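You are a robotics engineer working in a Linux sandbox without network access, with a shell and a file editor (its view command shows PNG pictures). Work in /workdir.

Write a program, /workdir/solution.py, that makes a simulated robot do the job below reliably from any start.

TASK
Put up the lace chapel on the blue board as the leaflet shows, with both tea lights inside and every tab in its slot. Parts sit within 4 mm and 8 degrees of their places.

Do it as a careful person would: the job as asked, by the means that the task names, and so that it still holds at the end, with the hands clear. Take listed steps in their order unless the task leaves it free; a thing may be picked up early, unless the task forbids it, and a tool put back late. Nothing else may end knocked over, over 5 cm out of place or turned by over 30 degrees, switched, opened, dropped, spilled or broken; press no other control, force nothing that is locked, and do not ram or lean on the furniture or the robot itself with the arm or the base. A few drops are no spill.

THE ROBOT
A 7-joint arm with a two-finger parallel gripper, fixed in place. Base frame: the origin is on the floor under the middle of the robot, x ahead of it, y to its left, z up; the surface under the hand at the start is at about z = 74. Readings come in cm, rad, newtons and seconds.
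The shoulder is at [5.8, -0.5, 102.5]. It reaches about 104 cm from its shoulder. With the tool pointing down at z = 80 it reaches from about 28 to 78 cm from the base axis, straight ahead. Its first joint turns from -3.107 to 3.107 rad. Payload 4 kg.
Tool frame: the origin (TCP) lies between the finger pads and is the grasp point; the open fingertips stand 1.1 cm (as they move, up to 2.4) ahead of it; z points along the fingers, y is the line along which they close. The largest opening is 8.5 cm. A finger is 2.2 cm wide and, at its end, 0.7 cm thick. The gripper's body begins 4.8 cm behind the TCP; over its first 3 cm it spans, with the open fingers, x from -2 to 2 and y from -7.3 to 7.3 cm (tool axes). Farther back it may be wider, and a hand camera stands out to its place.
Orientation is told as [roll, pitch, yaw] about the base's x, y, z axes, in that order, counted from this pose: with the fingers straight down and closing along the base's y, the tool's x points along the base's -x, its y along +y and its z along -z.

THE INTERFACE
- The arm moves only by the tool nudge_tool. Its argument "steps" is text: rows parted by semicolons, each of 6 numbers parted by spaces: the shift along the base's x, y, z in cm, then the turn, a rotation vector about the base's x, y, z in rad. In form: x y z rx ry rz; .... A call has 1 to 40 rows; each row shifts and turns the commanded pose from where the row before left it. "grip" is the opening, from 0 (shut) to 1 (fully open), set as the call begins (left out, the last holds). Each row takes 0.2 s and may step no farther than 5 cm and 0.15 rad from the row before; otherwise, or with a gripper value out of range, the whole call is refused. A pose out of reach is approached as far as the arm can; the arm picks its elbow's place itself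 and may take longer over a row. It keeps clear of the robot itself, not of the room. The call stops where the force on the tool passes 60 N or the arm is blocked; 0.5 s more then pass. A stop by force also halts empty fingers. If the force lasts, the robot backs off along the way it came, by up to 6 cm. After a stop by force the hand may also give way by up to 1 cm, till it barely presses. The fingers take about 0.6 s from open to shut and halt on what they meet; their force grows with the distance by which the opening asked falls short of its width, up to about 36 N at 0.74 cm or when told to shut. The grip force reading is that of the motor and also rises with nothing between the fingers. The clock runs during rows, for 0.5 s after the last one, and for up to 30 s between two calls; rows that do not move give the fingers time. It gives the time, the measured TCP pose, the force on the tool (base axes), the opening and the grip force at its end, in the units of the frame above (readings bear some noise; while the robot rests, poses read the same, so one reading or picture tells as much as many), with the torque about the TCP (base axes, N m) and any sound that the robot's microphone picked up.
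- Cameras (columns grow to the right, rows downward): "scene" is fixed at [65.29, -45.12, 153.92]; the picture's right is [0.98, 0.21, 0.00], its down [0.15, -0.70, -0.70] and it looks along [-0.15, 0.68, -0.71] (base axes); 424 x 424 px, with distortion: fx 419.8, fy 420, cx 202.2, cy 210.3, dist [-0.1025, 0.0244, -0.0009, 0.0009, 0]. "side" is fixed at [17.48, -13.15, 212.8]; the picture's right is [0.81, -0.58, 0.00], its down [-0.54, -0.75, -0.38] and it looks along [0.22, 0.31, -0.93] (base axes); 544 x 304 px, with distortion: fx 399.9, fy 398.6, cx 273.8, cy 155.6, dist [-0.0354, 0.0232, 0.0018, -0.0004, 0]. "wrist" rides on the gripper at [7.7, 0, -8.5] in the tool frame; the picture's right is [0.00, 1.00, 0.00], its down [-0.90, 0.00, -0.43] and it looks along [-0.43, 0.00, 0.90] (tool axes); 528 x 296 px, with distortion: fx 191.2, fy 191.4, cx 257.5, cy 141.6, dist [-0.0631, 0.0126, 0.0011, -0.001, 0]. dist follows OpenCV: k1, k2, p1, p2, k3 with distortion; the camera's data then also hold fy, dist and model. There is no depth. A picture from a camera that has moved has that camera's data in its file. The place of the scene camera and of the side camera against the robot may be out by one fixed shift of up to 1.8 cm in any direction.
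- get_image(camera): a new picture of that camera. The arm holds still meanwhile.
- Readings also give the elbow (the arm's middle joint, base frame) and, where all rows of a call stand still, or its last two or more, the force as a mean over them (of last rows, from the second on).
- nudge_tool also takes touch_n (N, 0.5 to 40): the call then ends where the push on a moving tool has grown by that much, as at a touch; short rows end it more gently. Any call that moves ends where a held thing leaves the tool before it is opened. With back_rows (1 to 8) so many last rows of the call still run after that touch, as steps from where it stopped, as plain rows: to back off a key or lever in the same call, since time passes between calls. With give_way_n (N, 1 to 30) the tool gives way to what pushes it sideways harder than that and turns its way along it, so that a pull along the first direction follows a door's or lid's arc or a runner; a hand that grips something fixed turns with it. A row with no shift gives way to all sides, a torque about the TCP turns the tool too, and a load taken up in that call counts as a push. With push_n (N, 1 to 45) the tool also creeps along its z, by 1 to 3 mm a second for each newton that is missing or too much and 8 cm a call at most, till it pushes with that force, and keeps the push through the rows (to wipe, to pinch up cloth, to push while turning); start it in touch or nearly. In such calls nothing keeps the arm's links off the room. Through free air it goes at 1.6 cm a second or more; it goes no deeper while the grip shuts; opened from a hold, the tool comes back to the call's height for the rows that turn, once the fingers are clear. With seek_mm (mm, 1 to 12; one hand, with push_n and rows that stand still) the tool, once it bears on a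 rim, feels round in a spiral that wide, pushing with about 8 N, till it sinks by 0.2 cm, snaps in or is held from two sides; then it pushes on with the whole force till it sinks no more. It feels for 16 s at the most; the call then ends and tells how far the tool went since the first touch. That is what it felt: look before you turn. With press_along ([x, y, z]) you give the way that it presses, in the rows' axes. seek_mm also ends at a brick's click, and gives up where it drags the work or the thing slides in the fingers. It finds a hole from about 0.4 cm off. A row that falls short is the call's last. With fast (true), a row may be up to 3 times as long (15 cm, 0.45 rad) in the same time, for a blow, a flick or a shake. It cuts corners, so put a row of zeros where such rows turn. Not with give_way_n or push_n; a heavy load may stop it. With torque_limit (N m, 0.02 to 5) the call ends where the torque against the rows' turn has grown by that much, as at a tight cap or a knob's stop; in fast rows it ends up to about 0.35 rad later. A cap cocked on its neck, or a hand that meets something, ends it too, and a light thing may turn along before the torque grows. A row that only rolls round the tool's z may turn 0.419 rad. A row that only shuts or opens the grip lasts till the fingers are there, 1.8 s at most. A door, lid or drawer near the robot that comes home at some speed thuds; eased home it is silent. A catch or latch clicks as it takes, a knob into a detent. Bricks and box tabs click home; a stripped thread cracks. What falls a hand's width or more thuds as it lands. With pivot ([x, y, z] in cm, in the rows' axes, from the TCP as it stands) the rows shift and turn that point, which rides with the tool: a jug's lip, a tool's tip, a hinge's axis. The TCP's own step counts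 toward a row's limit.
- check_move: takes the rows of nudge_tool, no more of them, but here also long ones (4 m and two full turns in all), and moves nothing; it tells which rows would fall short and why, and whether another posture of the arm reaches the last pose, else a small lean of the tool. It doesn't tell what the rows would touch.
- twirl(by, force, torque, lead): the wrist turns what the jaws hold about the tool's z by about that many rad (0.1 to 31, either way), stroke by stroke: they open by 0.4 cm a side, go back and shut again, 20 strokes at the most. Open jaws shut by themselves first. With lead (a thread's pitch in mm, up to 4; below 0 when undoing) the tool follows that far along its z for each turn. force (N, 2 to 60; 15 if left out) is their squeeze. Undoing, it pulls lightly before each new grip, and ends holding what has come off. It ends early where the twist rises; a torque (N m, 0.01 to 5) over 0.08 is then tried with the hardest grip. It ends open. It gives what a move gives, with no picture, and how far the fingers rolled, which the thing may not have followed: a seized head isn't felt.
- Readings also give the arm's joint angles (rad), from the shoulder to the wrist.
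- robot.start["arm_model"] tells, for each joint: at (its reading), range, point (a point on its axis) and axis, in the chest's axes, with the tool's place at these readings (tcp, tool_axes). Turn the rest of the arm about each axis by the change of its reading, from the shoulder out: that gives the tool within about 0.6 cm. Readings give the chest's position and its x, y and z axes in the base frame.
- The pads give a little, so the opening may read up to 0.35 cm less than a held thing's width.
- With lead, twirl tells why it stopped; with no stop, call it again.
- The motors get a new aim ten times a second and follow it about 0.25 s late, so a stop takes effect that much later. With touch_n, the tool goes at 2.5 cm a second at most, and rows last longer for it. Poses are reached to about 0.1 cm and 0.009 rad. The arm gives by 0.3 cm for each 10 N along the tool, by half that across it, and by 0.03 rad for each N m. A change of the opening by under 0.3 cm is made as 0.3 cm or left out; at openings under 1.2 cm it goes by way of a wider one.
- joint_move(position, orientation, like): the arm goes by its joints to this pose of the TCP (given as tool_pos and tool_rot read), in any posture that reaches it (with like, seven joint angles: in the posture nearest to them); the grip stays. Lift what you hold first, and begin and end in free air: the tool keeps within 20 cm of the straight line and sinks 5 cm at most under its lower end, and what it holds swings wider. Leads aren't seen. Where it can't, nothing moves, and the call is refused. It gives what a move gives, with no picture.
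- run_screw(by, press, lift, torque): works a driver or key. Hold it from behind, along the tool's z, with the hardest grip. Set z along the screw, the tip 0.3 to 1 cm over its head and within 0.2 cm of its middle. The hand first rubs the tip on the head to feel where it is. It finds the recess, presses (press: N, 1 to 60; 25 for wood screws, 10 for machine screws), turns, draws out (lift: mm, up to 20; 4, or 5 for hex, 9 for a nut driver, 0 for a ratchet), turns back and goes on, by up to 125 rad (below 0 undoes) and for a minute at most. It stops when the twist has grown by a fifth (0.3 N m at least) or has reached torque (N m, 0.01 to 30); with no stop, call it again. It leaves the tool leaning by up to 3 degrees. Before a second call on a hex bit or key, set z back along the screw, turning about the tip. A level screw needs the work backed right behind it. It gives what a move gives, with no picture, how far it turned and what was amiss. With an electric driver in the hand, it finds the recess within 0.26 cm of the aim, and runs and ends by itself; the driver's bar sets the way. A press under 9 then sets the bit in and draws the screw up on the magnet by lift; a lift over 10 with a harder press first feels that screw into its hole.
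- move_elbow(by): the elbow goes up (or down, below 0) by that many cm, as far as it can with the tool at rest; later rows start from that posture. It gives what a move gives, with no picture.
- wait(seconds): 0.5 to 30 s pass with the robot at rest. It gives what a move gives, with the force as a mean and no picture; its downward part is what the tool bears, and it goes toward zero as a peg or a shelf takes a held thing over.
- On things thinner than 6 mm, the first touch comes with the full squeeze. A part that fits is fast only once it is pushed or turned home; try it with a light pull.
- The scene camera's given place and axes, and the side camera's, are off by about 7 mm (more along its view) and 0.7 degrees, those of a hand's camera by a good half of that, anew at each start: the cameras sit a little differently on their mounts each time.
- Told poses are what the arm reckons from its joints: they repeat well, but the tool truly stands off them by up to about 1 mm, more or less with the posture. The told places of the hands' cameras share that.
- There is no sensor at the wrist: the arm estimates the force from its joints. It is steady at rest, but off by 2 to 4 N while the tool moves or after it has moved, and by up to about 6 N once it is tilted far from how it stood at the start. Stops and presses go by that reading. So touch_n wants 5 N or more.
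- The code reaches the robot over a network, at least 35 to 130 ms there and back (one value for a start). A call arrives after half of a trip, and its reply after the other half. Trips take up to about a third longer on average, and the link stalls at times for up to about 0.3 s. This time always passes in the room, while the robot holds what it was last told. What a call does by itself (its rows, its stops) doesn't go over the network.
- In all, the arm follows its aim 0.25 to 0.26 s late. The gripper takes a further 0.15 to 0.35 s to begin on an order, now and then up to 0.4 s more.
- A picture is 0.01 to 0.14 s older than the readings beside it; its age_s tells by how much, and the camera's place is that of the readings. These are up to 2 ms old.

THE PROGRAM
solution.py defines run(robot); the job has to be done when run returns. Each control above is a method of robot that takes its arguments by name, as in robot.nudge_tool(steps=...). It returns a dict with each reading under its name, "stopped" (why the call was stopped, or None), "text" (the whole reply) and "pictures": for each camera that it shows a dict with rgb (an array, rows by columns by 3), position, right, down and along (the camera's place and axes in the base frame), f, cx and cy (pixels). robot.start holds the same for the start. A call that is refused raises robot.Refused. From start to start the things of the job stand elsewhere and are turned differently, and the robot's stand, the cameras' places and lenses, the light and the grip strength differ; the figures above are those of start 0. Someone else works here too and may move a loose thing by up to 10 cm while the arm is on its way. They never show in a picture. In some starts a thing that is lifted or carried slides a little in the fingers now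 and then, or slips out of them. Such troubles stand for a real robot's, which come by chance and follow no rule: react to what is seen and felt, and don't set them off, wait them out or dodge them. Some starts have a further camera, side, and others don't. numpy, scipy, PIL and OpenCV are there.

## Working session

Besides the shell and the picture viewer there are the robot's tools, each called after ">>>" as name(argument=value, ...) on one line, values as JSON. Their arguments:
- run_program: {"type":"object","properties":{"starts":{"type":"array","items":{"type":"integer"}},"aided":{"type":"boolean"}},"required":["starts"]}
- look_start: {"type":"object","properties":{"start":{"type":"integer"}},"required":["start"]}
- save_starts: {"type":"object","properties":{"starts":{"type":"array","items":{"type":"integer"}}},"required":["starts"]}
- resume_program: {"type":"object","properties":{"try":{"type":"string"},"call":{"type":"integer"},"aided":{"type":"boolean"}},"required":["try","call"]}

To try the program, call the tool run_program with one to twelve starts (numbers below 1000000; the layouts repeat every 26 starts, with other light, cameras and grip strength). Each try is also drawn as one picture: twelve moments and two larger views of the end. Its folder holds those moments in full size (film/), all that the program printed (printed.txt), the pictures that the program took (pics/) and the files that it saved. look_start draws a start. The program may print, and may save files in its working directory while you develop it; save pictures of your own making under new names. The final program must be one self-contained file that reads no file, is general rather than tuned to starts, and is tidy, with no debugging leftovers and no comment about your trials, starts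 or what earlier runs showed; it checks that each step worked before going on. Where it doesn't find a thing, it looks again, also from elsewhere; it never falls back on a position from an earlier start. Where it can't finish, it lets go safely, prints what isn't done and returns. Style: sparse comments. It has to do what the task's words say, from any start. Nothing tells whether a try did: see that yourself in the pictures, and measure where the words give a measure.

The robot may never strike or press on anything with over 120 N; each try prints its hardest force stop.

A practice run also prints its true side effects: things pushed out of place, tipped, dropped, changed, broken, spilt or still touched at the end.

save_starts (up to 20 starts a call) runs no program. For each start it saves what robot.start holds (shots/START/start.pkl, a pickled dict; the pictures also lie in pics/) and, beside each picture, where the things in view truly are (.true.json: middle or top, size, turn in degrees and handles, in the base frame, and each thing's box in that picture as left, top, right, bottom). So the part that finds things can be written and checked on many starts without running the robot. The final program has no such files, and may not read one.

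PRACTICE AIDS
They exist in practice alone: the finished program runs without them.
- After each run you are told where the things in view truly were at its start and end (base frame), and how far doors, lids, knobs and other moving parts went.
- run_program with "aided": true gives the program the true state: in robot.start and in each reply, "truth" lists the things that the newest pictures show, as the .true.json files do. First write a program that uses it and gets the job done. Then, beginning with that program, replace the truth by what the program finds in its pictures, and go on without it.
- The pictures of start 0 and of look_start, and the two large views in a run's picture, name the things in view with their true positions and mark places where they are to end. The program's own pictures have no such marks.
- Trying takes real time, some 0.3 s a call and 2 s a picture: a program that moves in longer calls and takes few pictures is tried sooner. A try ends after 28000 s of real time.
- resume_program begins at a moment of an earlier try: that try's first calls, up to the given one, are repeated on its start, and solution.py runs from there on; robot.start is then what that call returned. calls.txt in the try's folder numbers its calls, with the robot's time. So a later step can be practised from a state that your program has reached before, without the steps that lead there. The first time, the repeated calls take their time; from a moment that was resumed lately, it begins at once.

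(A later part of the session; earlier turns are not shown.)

```bash
cd /workdir; wc -l src/*.py; cat src/10_model.py
```

```text
  374 src/10_model.py
  296 src/20_vision.py
  224 src/25_fallen.py
   79 src/30_arm.py
  836 src/40_job.py
   37 src/85_debug.py
   18 src/90_wrap.py
 1864 total
"""Puts up the lace chapel in the leaflet's order, guided by the wrist camera and by touch. Lengths are in cm."""
from collections import Counter, namedtuple
from contextlib import suppress
from functools import lru_cache, reduce
from itertools import groupby, product
from operator import itemgetter

import cv2
import numpy as np
from numpy.linalg import inv, norm
from scipy import ndimage
from scipy.linalg import eigvalsh
from scipy.optimize import least_squares, linprog
from scipy.sparse.csgraph import dijkstra
from scipy.spatial import ConvexHull, KDTree
from scipy.spatial.transform import Rotation

PI = np.pi
X, Y, Z = np.eye(3)
TABLE = 74.0
DECK = 1.8  # height of the board and the racks
TAB = 1.2
THICK = 0.25
PLAY = 0.035  # of a tab in its slot, to each side

# Right half of each panel's outline as (x, z), from the foot of the tab upward.
PANELS = {
    'fence': [(2.15, 0), (2.15, TAB), (2.9, TAB), (2.9, 4.25)],
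    'tall wall': [(1.7, 0), (1.7, TAB), (2.5, TAB), (2.5, 13)],
    'long wall': [(4.3, 0), (4.3, TAB), (5.2, TAB), (5.2, 6.6)],
    'gable': [(2.5, 0), (2.5, TAB), (3.3, TAB), (3.3, 7.2), (0.05, 10.45)],
    'fir': [(1, 0), (1, TAB), (2.3, TAB), (1.27, 4.05), (1.87, 4.05), (0.85, 6.9), (1.35, 6.9), (0.3, 9.2)],
}
HEIGHT = {**{kind: half[-1][1] for kind, half in PANELS.items()}, 'tea light': 3, 'roof': 6.55, 'spire': 9.9}
# Where a panel can be pinched across its edges: the width there, and how far along the panel that is.
PINCHES = {'fence': [(4.3, 0.2), (5.8, 2.6), (5.8, 3.4)], 'fir': [(2, 0.2), (4.6, TAB)],
           'tall wall': [(3.4, 0.2)] + [(5, z) for z in (2.5, 4.5, 6.5, 8.2, 10, 11.8)],
           'long wall': [(6.6, x) for x in (0, 1.6, 3.2)], 'gable': [(5, 0.2)] + [(6.6, z) for z in (2.8, 4.7, 6.2)]}
PLATES = {'board': (16, 8.5), 'narrow rack': (14.8, 4), 'wide rack': (12.9, 6)}
# What each plate takes where: kind, x, y, quarter turns.
SEATS = {
    'board': [('tea light', -6.8, 2.8, 0), ('tea light', 3.9, 2.8, 0),
              ('long wall', 3.9, 6.4, 0), ('long wall', 3.9, -0.8, 2), ('gable', -1.6, 2.8, 1), ('gable', 9.4, 2.8, 3),
              ('tall wall', -6.8, 5.6, 0), ('tall wall', -9.6, 2.8, 1), ('tall wall', -6.8, 0, 2),
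              ('tall wall', -4, 2.8, 3), ('spire', -6.8, 2.8, 0), ('roof', 3.9, 2.8, 0),
              *[('fence', x, -6.2, 2) for x in (-12, -5.6, 5.6, 12)],
              ('fir', -13.4, 4.5, 0), ('fir', 13.4, 5.5, 0), ('fir', 13.4, -0.5, 2)],
    'narrow rack': [(kind, 3.8 * (i - 3.5), 0, 1) for i, kind in enumerate(['fence'] * 4 + ['tall wall'] * 4)],
    'wide rack': [(kind, 3.8 * (i - 3), 0, 1) for i, kind in enumerate(['fir'] * 3 + ['long wall'] * 2 + ['gable'] * 2)],
}
SEAT_HEIGHT = {'tea light': DECK, 'roof': 6.45, 'spire': 11.8}
STEPS = [('tea light',), ('long wall', 'gable'), ('tall wall',), ('spire', 'roof'), ('fence',), ('fir',)]


class Trouble(Exception):
    pass


class Dropped(Trouble):
    pass


def shift(v):
    T = np.eye(4)
    T[:3, 3] = v
    return T


def turn(v):
    T = np.eye(4)
    T[:3, :3] = Rotation.from_rotvec(v).as_matrix()
    return T


def flat(x, y, yaw, z=0.0):
    return shift([x, y, z]) @ turn(yaw * Z)


def carry(T, points):
    return np.asarray(points, float) @ T[:3, :3].T + T[:3, 3]


def unit(v):
    return v / (norm(v, axis=-1, keepdims=True) + 1e-12)


def piecemeal(function, array, size):
    """Applies a function to a few rows at a time, to spare memory."""
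    return np.concatenate([function(rows) for rows in np.array_split(array, len(array) // size + 1)])


def wrap(angle):
    return (angle + PI) % (2 * PI) - PI


def gap(A, B):
    """Shift and rotation vector, in the base's axes, that lead from pose A to pose B."""
    return np.r_[B[:3, 3] - A[:3, 3], Rotation.from_matrix(B[:3, :3] @ A[:3, :3].T).as_rotvec()]


def away(A, B):
    return norm(B[:3, 3] - A[:3, 3])


def moved(T, step):
    T = T.copy()
    T[:3, :3] = Rotation.from_rotvec(step[3:]).as_matrix() @ T[:3, :3]
    T[:3, 3] += step[:3]
    return T


def raised(T, by):
    return shift(by * Z) @ T


def dotted(corners, spacing, closed=True, trim=0.0):
    """Points along a chain of straight edges, and the direction of the edge at each."""
    corners = np.asarray(corners, float)
    points, tangents = [], []
    for a, b in zip(corners, np.roll(corners, -1, 0) if closed else corners[1:]):
        length = norm(b - a) - 2 * trim
        if length > 0:
            count = int(np.ceil(length / spacing)) + 1
            points += [a + unit(b - a) * (trim + s) for s in np.linspace(0, length, count)]
            tangents += [unit(b - a)] * count
    return np.reshape(points, (-1, 3)), np.reshape(tangents, (-1, 3))


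def rectangle(x, y, z):
    return np.array([(x, -y, z), (x, y, z), (-x, y, z), (-x, -y, z)], float)


def circle(radius, z, count=16):
    a = np.arange(count) * 2 * PI / count
    return np.c_[radius * np.cos(a), radius * np.sin(a), np.full(count, z)]


def outline(kind):
    half = PANELS[kind]
    return np.array([(x, 0, z) for x, z in half] + [(-x, 0, z) for x, z in half[::-1]], float)


def on_leaflet(points):
    """From the plane of the sheet, about its middle, to the frame of its stand; it leans back toward +y."""
    return carry(shift([0, 7.2, 15.5]) @ turn(np.radians(61) * X), points)


@lru_cache(None)
def pieces(kind):
    """The convex pieces of a thing."""
    if kind in PANELS:
        return [np.r_[rectangle(x0, THICK / 2, z0), rectangle(x1, THICK / 2, z1)]
                for (x0, z0), (x1, z1) in zip(PANELS[kind], PANELS[kind][1:]) if z1 > z0]
    if kind in PLATES:
        return [np.r_[rectangle(*PLATES[kind], 0), rectangle(*PLATES[kind], DECK)]]
    if kind == 'leaflet':
        return [hull(kind)]
    if kind == 'tea light':
        return [np.r_[circle(1.8, 0), circle(1.8, 1.8)]]
    if kind == 'spire':
        return [np.r_[rectangle(3.68, 3.68, 0.15), rectangle(0.4, 0.4, 6.8)]]
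    slopes = [np.array([(6.4, 0, 4.9), (6.4, y, 0.15), (-6.4, y, 0.15), (-6.4, 0, 4.9)]) for y in (-4.79, 4.79)]
    return slopes + [np.array([(5, 0, 4.9), (5, 0, 6.55), (-5, 0, 6.55), (-5, 0, 4.9)])]


@lru_cache(None)
def cloud(kind):
    """Points on a thing's surface, to keep the hand away from."""
    if kind in PANELS:
        rim = dotted(outline(kind), 0.4)[0]
        return np.concatenate([rim, rim[::2] * [0.66, 1, 1], rim[::2] * [0.33, 1, 1], rim[::2] * [0, 1, 1]])
    if kind in PLATES:
        x, y = PLATES[kind]
        loops = [rectangle(x - d, y - d, DECK) for d in np.arange(0, y, 1.5)] + [rectangle(x, y, 0.6)]
        return np.concatenate([dotted(loop, 1)[0] for loop in loops])
    if kind == 'leaflet':
        loops = [rectangle(20.5, 12.5 * s, 28.5 * (1 - s)) + (14.4 - 3.3 * s) * Y for s in np.linspace(0.01, 1, 20)]
        return np.concatenate([dotted(loop, 1.5)[0] for loop in loops])
    if kind == 'tea light':
        return np.r_[circle(1.8, 0), circle(1.8, 1.8), [3 * Z]]
    if kind == 'roof':
        loops = [rectangle(6.4, 4.9 - z, z) for z in np.arange(0.1, 4.9, 0.6)] + [pieces(kind)[2]]
    else:
        loops = [rectangle(*[max(3.7 - z / 2.1, 0.7)] * 2, z) for z in np.linspace(0, 9.9, 12)]
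    return np.concatenate([dotted(loop, 0.6)[0] for loop in loops])


@lru_cache(None)
def middle(kind):
    """About where a part balances."""
    if kind not in PANELS:
        return cloud(kind).mean(0)
    moments = cv2.moments(outline(kind)[:, ::2].astype(np.float32))
    return moments['m01'] / moments['m00'] * Z


@lru_cache(None)
def hull(kind):
    points = np.concatenate([cloud(kind) + side * THICK / 2 * Y for side in (1, -1)])
    return points[ConvexHull(points).vertices]


class Thing:
    """A part, a plate or a seat; its pose is told against a base, on which it rides, or else against the room."""

    def __init__(self, kind, local, base=None):
        self.kind, self.local, self.base = kind, local, base
        self.astray = False  # touched, and not yet known to stand properly
        self.seats = [Thing(k, flat(x, y, quarters * PI / 2, SEAT_HEIGHT.get(k, DECK - TAB)), self)
                      for k, x, y, quarters in SEATS.get(kind, [])]

    @property
    def pose(self):
        return self.base.pose @ self.local if self.base else self.local

    @property
    def bodies(self):
        return [carry(self.pose, piece) for piece in pieces(self.kind)]

    @property
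    def root(self):
        return self.base.root if self.base else self


def outside(body, points):
    """How far points lie outside a convex body; below 0 within it."""
    planes = ConvexHull(body, qhull_options='QJ').equations
    return (points @ planes[:, :-1].T + planes[:, -1]).max(-1)


def clouds(things):
    return np.concatenate([np.zeros((0, 3))] + [carry(thing.pose, cloud(thing.kind)) for thing in things])


# ---------------------------------------------------------------- the hand and the arm

SHOULDER = np.array([6.0, 0.0, 102.48])
UPPER_ARM, FOREARM, WRIST = 42.08, 31.43, 30.95
DOWN = turn(PI * Y)
CAMERA = np.array([7.63, -0.1, -8.42])
LENS = shift(CAMERA) @ turn(-0.445 * Y) @ turn(PI / 2 * Z)


def tip_length(opening):
    return np.sqrt(5.75 ** 2 - (opening / 2 - 0.56) ** 2) - 3.33


def solid(*levels):
    """Corners of a convex body, from (z, least x, most x, least y, most y) at each of its levels."""
    return np.array([(x, y, z) for z, x0, x1, y0, y1 in levels for x in (x0, x1) for y in (y0, y1)], float)


def finger_solids(opening):
    h, tip = opening / 2, tip_length(opening)
    swing = np.arccos((h - 0.56) / 5.75) - 0.991
    y, z = 3.06 + 3.17 * np.cos(swing), 3.17 * np.sin(swing) - 8.37
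    return [solid((tip, -1.1, 1.1, h, h + 0.7), (tip - 1, -1.1, 1.1, h, h + 0.7)),
            solid((tip - 0.6, -1.1, 1.1, h, h + 1.25), (tip - 4.2, -1.1, 1.1, h, h + 1.45)),
            solid((tip - 4, -1.35, 1.35, h, h + 1.5), (tip - 6.2, -1.95, 1.95, 0.7 * h, 0.7 * h + 1.8),
                  (-8.7, -1.95, 1.95, 0, 2)),
            solid((tip - 4.4, -0.7, 0.7, h, h + 2.8), (z + 0.3, -0.7, 0.7, 0, y + 0.75),
                  (z - 0.8, -0.7, 0.7, 0, y + 0.75))]


def hand_solids(opening):
    """The hand's convex pieces in the tool's frame, with the finger on the +y side only."""
    return finger_solids(opening) + [
        np.r_[circle(3.9, -10.7), circle(4.3, -36)],
        solid((-4.9, -1.5, 1.5, -2.2, 2.2), (-8.8, -2.6, 2.6, -4.4, 4.4), (-10.7, -3, 3, -3.9, 3.9)),
        solid((-8.4, -6.5, 0, -2.8, 2.8), (-12.5, -6.5, 0, -2.8, 2.8)),
        solid((-8.5, 7, 10, -2.2, 2.2), (-13, 3, 10.4, -2.2, 2.2)),
        solid((-14.4, 0, 8.5, -5, 5), (-17.7, 0, 8.5, -5, 5))]


@lru_cache(None)
def hand_field(opening):
    """Distance to the hand on a grid in the tool's frame, for y >= 0."""
    origin, cell = np.array([-10, 0, -36]), 0.2
    free = np.ones((126, 60, 216), bool)
    for body in hand_solids(opening):
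        low = np.maximum(0, (body.min(0) - origin) // cell).astype(int)
        high = ((body.max(0) - origin) // cell + 2).astype(int)
        index = np.mgrid[tuple(map(slice, low, high))].reshape(3, -1).T
        within = piecemeal(lambda points: outside(body, points), origin + cell * index, 5000) < cell / 2
        free[tuple(index[within].T)] = False
    field = ndimage.distance_transform_edt(free, cell) - ndimage.distance_transform_edt(~free, cell)
    return np.minimum(field, 4).astype(np.float16), origin, cell


def clearance(poses, opening, points):
    """The hand's distance, up to 4, from the nearest of the points at each pose."""
    field, origin, cell = hand_field(opening)
    poses = np.reshape(poses, (-1, 4, 4)).astype(np.float32)

    def nearest(poses):
        local = (points.astype(np.float32) - poses[:, None, :3, 3]) @ poses[:, :3, :3]
        local[..., 1] = abs(local[..., 1])
        index = np.rint((local - origin) / cell).astype(np.int32)
        inside = ((index >= 0) & (index < field.shape)).all(-1)
        distances = np.full(inside.shape, 4, np.float32)
        distances[inside] = field[tuple(index[inside].T)]
        return distances.min(1, initial=4)

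    return piecemeal(nearest, poses, 50)


def headroom(poses, opening, plates):
    """How far the hand stays off the table and the plates at each pose; only the fingertips may graze them."""
    points = np.concatenate(hand_solids(opening))
    points = np.r_[points, finger_solids(opening)[0] * [0, 1, 1], finger_solids(opening)[0] - 2 * Z]
    points = np.r_[points, points * [1, -1, 1]]
    margins = np.clip(0.15 * (tip_length(opening) - points[:, 2]), 0, 1.2) - 0.15

    def least(poses):
        places = points @ np.swapaxes(poses[:, :3, :3], 1, 2) + poses[:, None, :3, 3]
        room = places[..., 2] - TABLE
        for plate in plates:
            x, y = PLATES[plate.kind]
            room = np.minimum(room, (abs(carry(inv(plate.pose), places)) - [x + 0.3, y + 0.3, DECK]).max(-1))
        return (room - margins).min(1, initial=4)

    return piecemeal(least, poses, 200)


def joints(T):
    """Joint angles with the elbow up, and the distance from shoulder to wrist, for one pose or many."""
    wrist = T[..., :3, 3] - WRIST * T[..., :3, 2] - SHOULDER
    span = np.clip(norm(wrist, axis=-1), 12, UPPER_ARM + FOREARM - 0.01)
    base = np.arctan2(wrist[..., 1], wrist[..., 0])
    elbow = PI - np.arccos((UPPER_ARM ** 2 + FOREARM ** 2 - span ** 2) / (2 * UPPER_ARM * FOREARM))
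    lift = (np.arctan2(norm(wrist[..., :2], axis=-1), wrist[..., 2])
            - np.arccos((UPPER_ARM ** 2 + span ** 2 - FOREARM ** 2) / (2 * UPPER_ARM * span)))
    R = Rotation.from_euler('ZY', np.stack([base, lift + elbow], -1)).inv().as_matrix() @ T[..., :3, :3]
    bend = np.where(abs(np.arctan2(R[..., 1, 2], R[..., 0, 2])) < 1.9, 1, -1)
    hand = (np.arctan2(-bend * R[..., 1, 2], bend * R[..., 0, 2]), bend * np.arccos(np.clip(R[..., 2, 2], -1, 1)),
            np.arctan2(bend * R[..., 2, 1], bend * R[..., 2, 0]))
    return np.array([base, lift, elbow, *hand]), norm(wrist, axis=-1)


def tool_at(q):
    return (shift(SHOULDER) @ turn(q[0] * Z) @ turn(q[1] * Y) @ shift(UPPER_ARM * Z) @ turn(q[2] * Y)
            @ shift(FOREARM * Z) @ turn(-q[3] * Z) @ turn(q[4] * Y) @ turn((PI - q[5]) * Z) @ shift(WRIST * Z))


def strain(T):
    """Above 0 where a pose lies at the edge of what the arm can take."""
    q, span = joints(T)
    return np.max([span - 72.3, 25.5 - span, 20 * (abs(q[4]) - 1.95), np.minimum(span - 66, 10 * (abs(q[5]) - 2.85))], 0)


def awkwardness(T):
    """A mild cost for a wrist that is far turned, straight or bent backward."""
    q = joints(T)[0]
    return 0.15 * q[5] ** 2 + np.clip(10 * (0.3 - q[4]), 0, 2)


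def column(T, top):
    """Poses from T up to a height, drawn back along the fingers' plane where they would be out of reach."""
    inward = unit((SHOULDER - T[:3, 3] + WRIST * T[:3, 2]) * [1, 1, 0])
    back = unit(np.cross(T[:3, 1], Z))
    back = back * np.sign(back @ inward) if abs(back @ inward) > 0.45 else inward
    path = [T]
    for z in np.linspace(T[2, 3], top, max(0, int(np.ceil((top - T[2, 3]) / 2))) + 1)[1:]:
        options = np.array([shift(back * d + (z - path[-1][2, 3]) * Z) @ path[-1] for d in np.arange(0, 5, 0.25)])
        path.append(options[np.maximum(strain(options), 0).argmin()])
    return path


def swing(A, B, wrist):
    """Poses between two others, evenly spaced in the joints; `wrist` holds the last three joints' readings at the first."""
    start, end = joints(A)[0], joints(B)[0]
    start[3:] = wrist + min(wrap(start[3:] - wrist), wrap(start[3:] * [1, -1, 1] + [PI, 0, PI] - wrist), key=norm)
    count = int(max(away(A, B) / 3, abs(end - start).max() / 0.11)) + 2
    return [tool_at(q) for q in np.linspace(start, end, count)[1:-1]]
```

```bash
cd /workdir; cat src/40_job.py | head -420
```

```text
# ---------------------------------------------------------------- choosing grasps

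# The tool's pose in the held part's frame, the widths shut and open, how far the hand comes and goes along its
# fingers, a cost, and where the hand stands as it shuts, if the part only then swings into that pose.
Grip = namedtuple('Grip', 'pose width opening run cost onset', defaults=(0, 0, np.eye(4)))
SCOOP_LEANS = (0, 0.45, -0.45)
# Tilts in which a part can be let go on the table, each with the cost of ending there; roof and spire fall upright.
TABLE_RESTS = {'tea light': [(0, 2), (PI / 2, np.inf)], 'spire': [(0, 2), (0.4, 5)], 'roof': [(0, 2), (0.9, 8)]}


def jaw(kind):
    """A part's width between the pads, and the opening that goes round it."""
    return {'tea light': (3.55, 5.2), 'spire': (1.45, 3.2)}.get(kind, (THICK, 1.3))


def symmetries(kind):
    count = {'tea light': 16, 'spire': 4}.get(kind, 2)
    return np.array([turn(2 * PI * i / count * Z) for i in range(count)])


@lru_cache(None)
def grasps(kind):
    """Tool poses in a part's frame, and a cost for each."""
    poses, costs = [], []
    for lean in np.radians([*np.arange(-45, 46, 7.5), -3.5, 3.5]):
        dip = 1.1 * abs(np.sin(lean))
        if kind == 'tea light':
            tips = [(-np.sin(lean), 0.55 + dip, 0, 0)]
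        elif kind == 'spire':
            tips = [(-0.8 * np.sin(lean), 6.9 + 0.4 * dip, yaw, 0) for yaw in np.arange(0.5, 4) * PI / 8]
        elif kind == 'roof':
            tips = [(-np.sin(lean), 5.05 + dip, 0, 0)]
        else:
            offsets = {'long wall': (0, 1.5, 3), 'fence': (0, 0.8, 1.6), 'fir': (0, 0.5, 1)}.get(kind, (0, 1))
            tips = [(x - 1.3 * np.sin(lean), max(HEIGHT[kind] - depth, TAB + 0.45 + dip), 0,
                     0.6 * abs(x) + 1.5 * (3.9 - depth))
                    for x in {sign * x for x in offsets for sign in (1, -1)} for depth in (3.9, 3.2, 2.5, 1.8)]
        for x, z, yaw, cost in tips:
            G = turn(yaw * Z) @ shift([x, 0, z]) @ turn(lean * Y) @ DOWN @ shift(-tip_length(jaw(kind)[0]) * Z)
            inside = carry(inv(G), cloud(kind))
            if (inside[:, 2] > -3.5 - np.clip(abs(inside[:, 0]) - 2.5, 0, 4)).all():
                poses.append(G)
                costs.append(cost + 2 * abs(lean) + 2 * lean ** 2)
    return np.array(poses), np.array(costs)


def crowding(room):
    return 2 * np.maximum(0, 1.2 - room) ** 2 + 60 * np.maximum(0, 0.4 - room)


class Access:
    """What it costs to have the hand at one place in each grasp, depending on which neighbours stand there."""

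    def __init__(self, spot, fixed, changing):
        self.poses = spot.pose @ symmetries(spot.kind)[:, None] @ grasps(spot.kind)[0]
        self.shape, poses = self.poses.shape[:2], self.poses.reshape(-1, 4, 4)
        corners = np.array([(10.2, 0, -9, 1), (8.5, 0, -14.4, 1), (-6.5, 0, -8.4, 1)])
        self.base = (20 * np.maximum(0, np.maximum(strain(poses), strain(raised(poses, 5))))
                     + 0.3 * np.maximum(0, strain(raised(poses, 15))) + awkwardness(poses)
                     + 10 * np.maximum(0, TABLE + DECK + 1.5 - (poses[:, 2] @ corners.T).min(1)))
        usable = self.base < self.base.min() + 40

        def room(thing):
            points = carry(thing.pose, cloud(thing.kind))
            points = points[norm((points - spot.pose[:3, 3])[:, :2], axis=1) < 25]
            if thing.kind == 'spire':
                points = np.concatenate([points - d * Z for d in range(0, 9)])
            distances = np.zeros(len(poses))
            distances[usable] = clearance(poses[usable], jaw(spot.kind)[1], points)
            return distances - (thing.kind == 'leaflet')

        self.room = np.min([room(thing) for thing in fixed if thing is not spot.root], 0)
        self.rooms = {thing: room(thing) for thing in changing if thing is not spot}
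        self.costs = lru_cache(None)(self.costs)

    def costs(self, present):
        room = np.min([self.room] + [self.rooms[thing] for thing in present if thing in self.rooms], 0)
        return (self.base + crowding(room)).reshape(self.shape)


def plan(parts, seats, fixed):
    """The next transfer in the easiest order for a step: the part, the grip, its seat and its turn there."""
    picks = {part: Access(part, fixed, parts) for part in parts}
    puts = {seat: Access(seat, fixed + parts, seats) for seat in seats}

    @lru_cache(None)
    def best(left, filled):
        options = []
        for part, seat in product(parts, seats):
            if part in left and seat not in filled and part.kind == seat.kind:
                pick, put = picks[part].costs(left), puts[seat].costs(filled)
                total = pick.min(0) + put.min(0) + grasps(part.kind)[1]
                g = total.argmin()
                first, second = symmetries(part.kind)[[pick[:, g].argmin(), put[:, g].argmin()]]
                grip = Grip(first @ grasps(part.kind)[0][g], *jaw(part.kind), cost=total[g])
                neighbours = sum(norm(other.pose[:3, 3] - part.pose[:3, 3]) < 4 for other in [*left, *fixed]
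                                 if other.kind in PANELS) - 1
                options.append((total[g] + 2 * (neighbours > 1) + best(left - {part}, filled | {seat})[0],
                                part, grip, seat, second @ first.T))
        return min(options, key=lambda option: option[0], default=(0,))

    trace('plan cost %.1f' % best(frozenset(parts), frozenset())[0])
    return best(frozenset(parts), frozenset())[1:]


def pinches(kind):
    """Grips across a panel's edges, from every side, to several depths, and also a little askew."""
    pad = np.array(list(product(np.linspace(-1.1, 1.1, 45), [0], np.linspace(-2.2, 0, 45))))
    styles = [(0.2, 0), (0.4, 0), (0.7, 0), (1.1, 0), (0.2, 0.22), (0.2, -0.22)]
    for (width, spot), angle, (depth, skew) in product(PINCHES[kind], np.radians(np.arange(9, 360, 18)), styles):
        frame = shift([spot, 0, HEIGHT[kind] / 2]) @ turn(PI / 2 * Y) if kind == 'long wall' else shift(spot * Z)
        R = turn(angle * X) @ turn(PI / 2 * Z) @ DOWN
        levels = pad @ R[1, :3] * np.sign(R[1, 2])
        contact = pad[abs(levels.max() - levels - depth - abs(skew) * width / 2 + 0.07) < 0.08].mean(0)
        G = frame @ turn(skew * Z) @ shift(0.07 * np.sign(R[1, 2]) * Y) @ R @ shift(-tip_length(width) * Z - contact)
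        if clearance(G, width + 1.4, cloud(kind))[0] > 0.3 and abs(R[1, 2]) > 3 * abs(skew):
            yield Grip(G, width, width + 1.4, 5, 4 + 0.4 * norm(frame[:3, 3] - middle(kind)) + 15 * abs(skew)
                       + (2.7 - 1.5 * R[1, 2] ** 2) / depth + 20 * (kind == 'fir' and spot == TAB))


def scoops(kind):
    """Grips by the faces with the fingers aslant to them, one finger reaching under the panel's end."""
    tip = tip_length(THICK)
    for lean, depth, slant in product(SCOOP_LEANS, (1.1, 1.7), (-0.62, -0.35, 0.35, 0.62)):
        reach = outline(kind) @ turn(lean * Y)[:3, 2]
        end = outline(kind)[reach > reach.max() - 0.01].mean(0)
        edge, aside = (tip - depth) * Z, depth * np.tan(slant) / 2 + 0.15 * np.sign(slant)
        yield Grip(shift(end) @ turn(lean * Y) @ DOWN @ shift(-edge), THICK, 2.5, 5, 11 - 3 * depth + 4 * abs(slant),
                   shift(edge) @ turn(slant * X) @ shift(aside * Y - edge))


@lru_cache(None)
def rescue_grips(kind):
    """Grips for a part in any attitude."""
    width, opening = jaw(kind)
    tip, usual = shift(tip_length(width) * Z), list(zip(*grasps(kind)))
    if kind in PANELS:
        half = np.array(PANELS[kind])
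        for side, lean, z, depth in product((1, -1), (0.78, 1), np.arange(2.6, HEIGHT[kind] - 0.8), (1.2, 2)):
            x = np.interp(z + 0.5, half[:, 1], half[:, 0]) - depth
            usual.append((shift([side * x, 0, z]) @ turn(side * lean * Y) @ DOWN @ inv(tip), 9 - 1.5 * depth))
        for side in (1, -1):
            usual.append((shift([side * max(0, half[-1, 0] - 0.7), 0, HEIGHT[kind] - 2]) @ DOWN @ inv(tip), 7))
    else:
        usual += [(G @ tip @ turn(lean * Y) @ inv(tip) @ shift(-0.6 * Z), cost + 3)
                  for G, cost in usual for lean in (-0.2, 0.2) if G[2, 2] > -0.8]
        if kind == 'tea light':
            usual += [(shift(1.8 * Z) @ DOWN @ G, cost) for G, cost in usual]
        elif kind == 'spire':
            usual += [(shift(7.8 * Z) @ turn(lean * Y) @ DOWN @ shift([x, 0, depth]) @ inv(tip), 8 - 3 * depth)
                      for lean, x, depth in product((0.95, 1.2, 1.45, 1.7), (0, 0.5), (0.5, 0.8))]
        else:
            eave = shift([0, 3.3, 1.65]) @ turn(PI / 4 * X)
            usual += [(eave @ turn(lean * Y) @ inv(tip), 6) for lean in (0, 0.5, -0.5)]
    grips = [Grip(G, width, opening, 5, cost) for G, cost in usual]
    return grips + [*scoops(kind), *pinches(kind)] if kind in PANELS else grips


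def effort(poses, width, opening, things):
    """What it costs to take or leave a part at each of these poses, coming and going along the fingers."""
    stages = [poses @ shift(-d * Z) for d in (0, 2.5, 5)]
    stages += [raised(stages[-1], 5), raised(poses, 3)]
    tilt = np.arccos(np.clip(-poses[:, 2, 2], -1, 1))
    plates = [thing for thing in things if thing.kind in PLATES]
    floor = np.min([headroom(poses, size, plates) for size in (width, opening)], 0)
    costs = (20 * np.max([strain(stage).clip(0) for stage in stages], 0) + awkwardness(poses)
             + 2 * tilt ** 2 + 100 * (tilt > 1.25) - 300 * floor.clip(None, 0))
    usable = costs < 60
    points = clouds([thing for thing in things if thing.kind not in PLATES])
    points = points[norm(points - poses[:, :3, 3].mean(0), axis=1) < 14 + 2.5 * (points[:, 2] - TABLE)]
    costs[usable] += crowding(np.min([clearance(stage[usable], opening, points) for stage in stages]
                                     + [clearance(poses[usable], width, points)], 0))
    return np.where(usable, costs, 1000)


def efforts(kind, T, grips, things, taking):
    """The effort for a part at one pose, for each of its turns and each grip."""
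    blocks = []
    for (width, opening), group in groupby(grips, itemgetter(1, 2)):
        tools = T @ symmetries(kind)[:, None] @ [grip.pose @ grip.onset if taking else grip.pose for grip in group]
        opening = opening if taking else loosened(width, opening)
        blocks.append(effort(tools.reshape(-1, 4, 4), width, opening, things).reshape(tools.shape[:2]))
    return np.concatenate(blocks, 1)


def loosened(width, opening):
    return 1.3 if width == THICK else opening


def overhangs(kind, things):
    """Places on the decks where a panel can lie with its end over the edge, ready to be scooped."""
    tree, grips, options = KDTree(clouds([thing for thing in things if thing.kind not in PLATES])), [*scoops(kind)], []
    for plate, side, lean in product([thing for thing in things if thing.kind in PLATES], range(4), SCOOP_LEANS):
        out, half = np.roll(PLATES[plate.kind], side)
        lying = turn(PI / 2 * Z) @ turn(PI / 2 * X) @ turn(-lean * Y) @ shift(-middle(kind))
        inset = max(0.6, carry(lying, outline(kind))[:, 0].max() - 2.6)
        for along in np.linspace(2.5 - half, half - 2.5, int(half)):
            place = Thing('deck', turn(side * PI / 2 * Z) @ shift([out - inset, along, DECK + THICK / 2]) @ lying, plate)
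            if tree.query(carry(place.pose, cloud(kind)))[0].min() > 1:
                cost = (efforts(kind, place.pose, grips, things, True) + [grip.cost for grip in grips]).min()
                options.append((cost - 0.3 * min(8, tree.query(carry(place.pose, middle(kind)))[0]), place))
    chosen = []
    for cost, place in sorted(options, key=itemgetter(0)):
        if cost < 60 and all(apart(kind, place.pose, other.pose) > 5 for other in chosen):
            chosen.append(place)
    return chosen[:10]


def shunning(poses, tried):
    return sum(8 * (norm(poses - T, axis=(-2, -1)) < 1.2) for T in tried)


def plan_rescue(part, rests, things, shunned):
    """The first transfer in the easiest chain that takes a part to a seat of its own, by way of other resting places.
    Each rest is a place and what it costs to end there; the shunned tool poses have been tried."""
    kind, turns, grips = part.kind, symmetries(part.kind), rescue_grips(part.kind)
    own = np.array([grip.cost for grip in grips])
    loose = np.array([grip.width != THICK for grip in grips]) * (1000 if kind == 'fir' else 30)
    tools = part.pose @ turns[:, None] @ [grip.pose for grip in grips]
    start = efforts(kind, part.pose, grips, things, True) + own + shunning(tools, shunned)
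    leave = np.array([efforts(kind, raised(place.pose, 0.9 * (place.kind == 'deck')), grips, things, False)
                      + loose * (place.kind in PANELS) for place, _ in rests])
    values = np.array([value for _, value in rests], float)
    onward = (leave.min(1) + values[:, None]).min(0) + own
    for r in np.flatnonzero(np.isinf(values)):
        values[r] = 6 + (efforts(kind, rests[r][0].pose, grips, things, True) + onward).min()
    total = start.min(0) + leave.min(1) + values[:, None]
    r, g = np.unravel_index(total.argmin(), total.shape)
    trace('RESCUE cost %.1f = pick %.1f (own %.1f) put %.1f then %.1f' % (total[r, g], start[:, g].min(), own[g], leave[r, :, g].min(), values[r]), 'w', grips[g][1:3], 'at', grips[g].pose[:3, 3].round(1), 'dir', grips[g].pose[:3, 2].round(2), 'to', rests[r][0].kind, rests[r][0].root.kind)
    first, second = turns[start[:, g].argmin()], turns[leave[r, :, g].argmin()]
    return grips[g]._replace(pose=first @ grips[g].pose, cost=total[r, g]), rests[r][0], second @ first.T


def lies_flat(part):
    return part.kind in PANELS and abs(part.pose[2, 1]) > 0.85


def touches(part, way, plates):
    """Poses from which the shut fingers can move a part: on its face if it lies flat, else behind it."""
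    body, centre = carry(part.pose, cloud(part.kind)), carry(part.pose, middle(part.kind))
    tip, heading = shift(-tip_length(0) * Z), np.arctan2(way[1], way[0])
    if lies_flat(part):
        face = shift(centre + THICK / 2 * Z) @ DOWN
        return [face @ turn(yaw * Z) @ turn(lean * Y) @ shift(1.1 * np.sign(lean) * X) @ tip
                for yaw in np.arange(12) * PI / 6 for lean in (0, 0.3, -0.3, 0.6, -0.6)]
    lane = body[abs((body - centre) @ np.cross(way, Z)) < 0.8]
    spot = centre + (((lane - centre) @ way).min() - 1.9) * way + max(TABLE + 0.03 - centre[2], -1) * Z
    poses = np.array([shift(spot) @ turn((heading + quarters * PI / 2) * Z) @ DOWN @ tip for quarters in range(4)])
    while headroom(np.array([shift(d * way) @ poses[0] for d in range(6)]), 0, plates).min() < 0.15:
        poses = raised(poses, 0.04)
    return [T for T in poses if T[2, 3] - tip_length(0) < lane[:, 2].max()]


def plan_slide(part, things, area, shunned):
    """The cost and the poses of a stroke with shut fingers that slides a part to where it is easier to take."""
    body, centre = carry(part.pose, cloud(part.kind)), carry(part.pose, middle(part.kind))
    plates, options = [thing for thing in things if thing.kind in PLATES], [(np.inf,)]
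    level = unit(np.cross(part.pose[:3, 1] + 0.1 * part.pose[:3, 2], Z))
    grips = rescue_grips(part.kind)
    own, slack = [grip.cost for grip in grips], 0.5 if lies_flat(part) else 1
    choices = (range(8), (2, 4, 7), (0, 0.7, -0.7)) if lies_flat(part) else (range(0, 8, 2), (2, 3.6), [0])

    def move(step, spin):
        return shift(centre + step) @ turn(spin * Z) @ shift(-centre)

    for eighths, length, spin in product(*choices):
        way = carry(turn(eighths * PI / 4 * Z), level)
        swept = np.array([carry(move(s * length * way, s * spin), body) for s in np.linspace(0, 1, 30)])
        free = np.array([outside(piece, swept) for thing in things for piece in thing.bodies])
        ends, starts = np.array([centre, centre + (length + 0.5) * way])[:, :2], touches(part, way, plates)
        if not starts or ((free[:, 0] > 0.3) & (free.min(1) < -0.03)).sum() > 3 or outside(area, ends[1]) > -0.5:
            continue
        stroke = np.array([move(s * (length + slack) * way, 1.35 * s * spin) @ starts for s in np.linspace(0, 1, 4)])
        costs = np.max([effort(poses, 0, 0, things) for poses in stroke], 0) + shunning(stroke[-1], shunned)
        after = efforts(part.kind, move(length * way, spin) @ part.pose, grips, things, True) + own
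        brink = any(outside(plate.bodies[0][4:, :2], ends).prod() < 0 for plate in plates)
        options.append((costs.min() + min(after.min() + length, 80 - length) + 4 * abs(spin) + 12 * brink,
                        *stroke[:, costs.argmin()]))
        trace('   slide', way.round(2), length, spin, brink, 'cost %.1f then %.1f' % (costs.min(), after.min()))
    return min(options, key=itemgetter(0))


# ---------------------------------------------------------------- the job

WANTED = [('board', 1, 0.55), ('narrow rack', 1, 0.6), ('wide rack', 1, 0.6), ('roof', 1, 0.55), ('spire', 1, 0.62),
          ('tea light', 2, 0.72)]
OVERVIEWS = [[(70, 30, 30), (20, 30, 30), (-30, 30, 30), (-45, 38, 50), (-10, 38, 50), (25, 38, 50), (60, 38, 50)],
             [(85, 30, 40), (45, 50, 55), (45, 25, 26), (5, 50, 55), (-5, 25, 26), (-30, 50, 55), (-65, 30, 40)]]


def offsets(grip):
    """Where else to try a slot, along and across it, the likeliest first."""
    doubt = np.array((0.06, 0.06) if not grip.run else (0.15, 0.05) if grip.width == THICK else (0.05, 0.2))
    grid = 0.09 * np.array(list(product(range(-6, 7), repeat=2)))
    odds = norm(grid / doubt, axis=1)
    return [(0, 0)] + [grid[i] for i in np.argsort(odds, kind='stable')[1:] if odds[i] < 3.1]


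def overview(azimuth, tilt, radius=42):
    return (shift(SHOULDER) @ turn(np.radians(azimuth) * Z) @ shift([radius, 0, 26]) @ turn(-np.radians(tilt) * Y)
            @ turn(PI * Z) @ DOWN @ shift(-CAMERA))


def viewpoints(point, obstacles, count, distance=26):
    """Tool poses that show a point from directions as unlike each other as the arm and the room allow."""
    azimuth = np.arctan2(point[1], point[0] - SHOULDER[0])
    ways = np.concatenate([circle(np.sin(a), np.cos(a), 12) for a in np.radians([3, 25, 40, 52])])
    hands = np.array([turn(azimuth * Z) @ turn(-tilt * Y) @ turn((PI + spin) * Z) @ DOWN @ shift(-CAMERA)
                      for spin in (0, 0.8, -0.8, 1.6, -1.6) for tilt in (0, 0.35, 0.7, -0.3)])
    poses = (np.array([shift(point + distance * way) for way in ways])[:, None] @ hands).reshape(-1, 4, 4)
    x, y, z = (inv(poses @ LENS) @ np.r_[point, 1])[:, :3].T
    poses = poses[(abs(x) < 0.9 * z) & (abs(y + 0.3 * z) < 0.22 * z) & (strain(poses) < -0.5)]
    poses = poses[clearance(poses, 5.2, obstacles) > 3]
    if not len(poses):
        return []
    eyes, chosen = (poses @ LENS)[:, :3, 3], [0]
    while len(chosen) < count:
        chosen.append(norm(eyes[:, None] - eyes[chosen], axis=-1).min(1).round(1).argmax())
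    return [poses[i] for i in [0] + sorted(set(chosen) - {0}, key=lambda i: joints(poses[i])[0][5])]


def low_way(poses, hold, things, area):
    """Bends a way round or closely over the things, so that a tea light carried along it cannot fall far."""
    points, ends = clouds(things), (np.array(poses)[[0, -1]] @ hold)[:, :3, 3]
    grid = KDTree(np.mgrid[-10:100:1.5, -90:90:1.5].reshape(2, -1).T)
    tops = np.array([points[near, 2].max(initial=TABLE + DECK) - TABLE
                     for near in KDTree(points[:, :2]).query_ball_point(grid.data, 4.3)])
    beyond = abs(norm(grid.data - SHOULDER[:2], axis=1) - 50) - 20
    toll = 1 + (tops - 5).clip(0) ** 2 + 4 * (outside(area, grid.data) + 1).clip(0) ** 2 + beyond.clip(0) ** 2
    first, *cells = grid.query(ends[:, :2])[1]
    before = dijkstra(grid.sparse_distance_matrix(grid, 3.5).multiply(toll).tocsr(), True, first, True)[1]
    while cells[0] != first:
        cells.insert(0, before[cells[0]])
    spots, path = [ends[0, :2], *grid.data[cells[1:-1]], ends[1, :2]], []
    for spot, i in zip(spots, np.linspace(0, len(poses) - 1, len(spots)).round().astype(int)):
        T = shift(np.r_[spot, TABLE + DECK + 2] - (poses[i] @ hold)[:3, 3]) @ poses[i]
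        options = np.array([raised(T, h) for h in np.arange(0, 12, 0.25)])
        under = points[norm(points[:, :2] - spot, axis=1) < 3.4, 2].max(initial=TABLE)
        clear = (clearance(options, 3.55, points) > 1) & ((options @ hold)[:, 2, 3] > under + 1.1) & (strain(options) < 0.5)
        if not clear.any():
            return None
        path.append(options[clear.argmax()])
    return [raised(T, max(A[2, 3], B[2, 3]) - T[2, 3]) for A, B in zip(path, path[1:]) for T in (A, B)]


class Job:
    def __init__(self, robot):
        self.arm = Arm(robot)
        self.things, self.first_views = [], []
        self.board = self.area = None
        self.held = self.hold = self.grip = None

    def occupant(self, seat):
        return next((thing for thing in self.things if thing.base is seat), None)

    def empty_slots(self, plate):
        return [seat for seat in plate.seats if seat.kind in PANELS and not self.occupant(seat)]

    def room_along(self, path, points):
        room = min(clearance(path, 5.2, points).min(), headroom(np.array(path), 5.2, []).min())
        if self.held:
            body = cloud(self.held.kind)
            low, high = body.min(0) - 2.5 * Z, body.max(0)
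            for T in path:
                local = carry(inv(T @ self.hold), points)
                room = min(room, norm(local - np.clip(local, low, high), axis=1).min(),
                           carry(T @ self.hold, body)[:, 2].min() - TABLE)
        return room

    def go_over(self, goal, above=0, opening=None):
        """Rises, and crosses to a pose over the goal; gives the way down from there."""
        points, start, routes = clouds(self.things), self.arm.aim, []
        if self.held and self.held.kind == 'tea light':
            path = low_way([start] + swing(start, goal, self.arm.angles[4:]) + [goal], self.hold, self.things, self.area)
            trace('low way', path and np.round([(T @ self.hold)[2, 3] - TABLE for T in path[::2]], 1))
            if path:
                down = column(goal, max(path[-1][2, 3], goal[2, 3] + min(above, 4)))[::-1]
                self.arm.follow(path + down[:1])
                return down
        for top in np.arange(max(goal[2, 3] + above, TABLE + 18), max(goal[2, 3] + above + 1, TABLE + 50), 2):
            up, down = column(start, top), column(goal, top)[::-1]
            across = [up[-1]] + swing(up[-1], down[0], self.arm.angles[4:]) + [down[0]]
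            routes.append((self.room_along(across, points), up[1:-1] + across, down))
            if routes[-1][0] > 2.5:
                break
        room, path, down = max(routes, key=lambda route: route[0])
        trace('go over z %.1f room %.1f strain %.1f' % (down[0][2, 3], room, strain(np.array(path + down)).max()))
        self.arm.follow(path)
        self.arm.lift_elbow()
        if opening is not None and abs(opening - self.arm.opening) > 0.2:
            self.arm.grip(opening)
        return down

    def descend(self, down, height):
        """Follows a way down to a height over its end."""
        end = column(down[-1], down[-1][2, 3] + height)[-1]
        self.arm.follow([T for T in down if end[2, 3] + 0.5 < T[2, 3] < self.arm.aim[2, 3]] + [end])

    def survey(self):
        arm, views, calibrated = self.arm, [], False
        for stations in OVERVIEWS:
            views += self.look_round(stations)
            missing = self.identify(views)
            if self.board and not calibrated:
                calibrated = any(self.calibrate() for _ in range(3))
                for view in views:
                    view.pose = view.told @ arm.mount
                missing = self.identify(views, [self.board] * calibrated)
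            if calibrated and not missing:
                break
        else:
            raise Trouble('not found: ' + ', '.join(missing or ["the board's slots"]))
        for rack in [thing for thing in self.things if thing.seats and thing is not self.board]:
            self.inspect(rack, views)
        self.mark_area()
        self.first_views = views
        for kind in HEIGHT:
            mark_evidence(views, kind, self.things)
```

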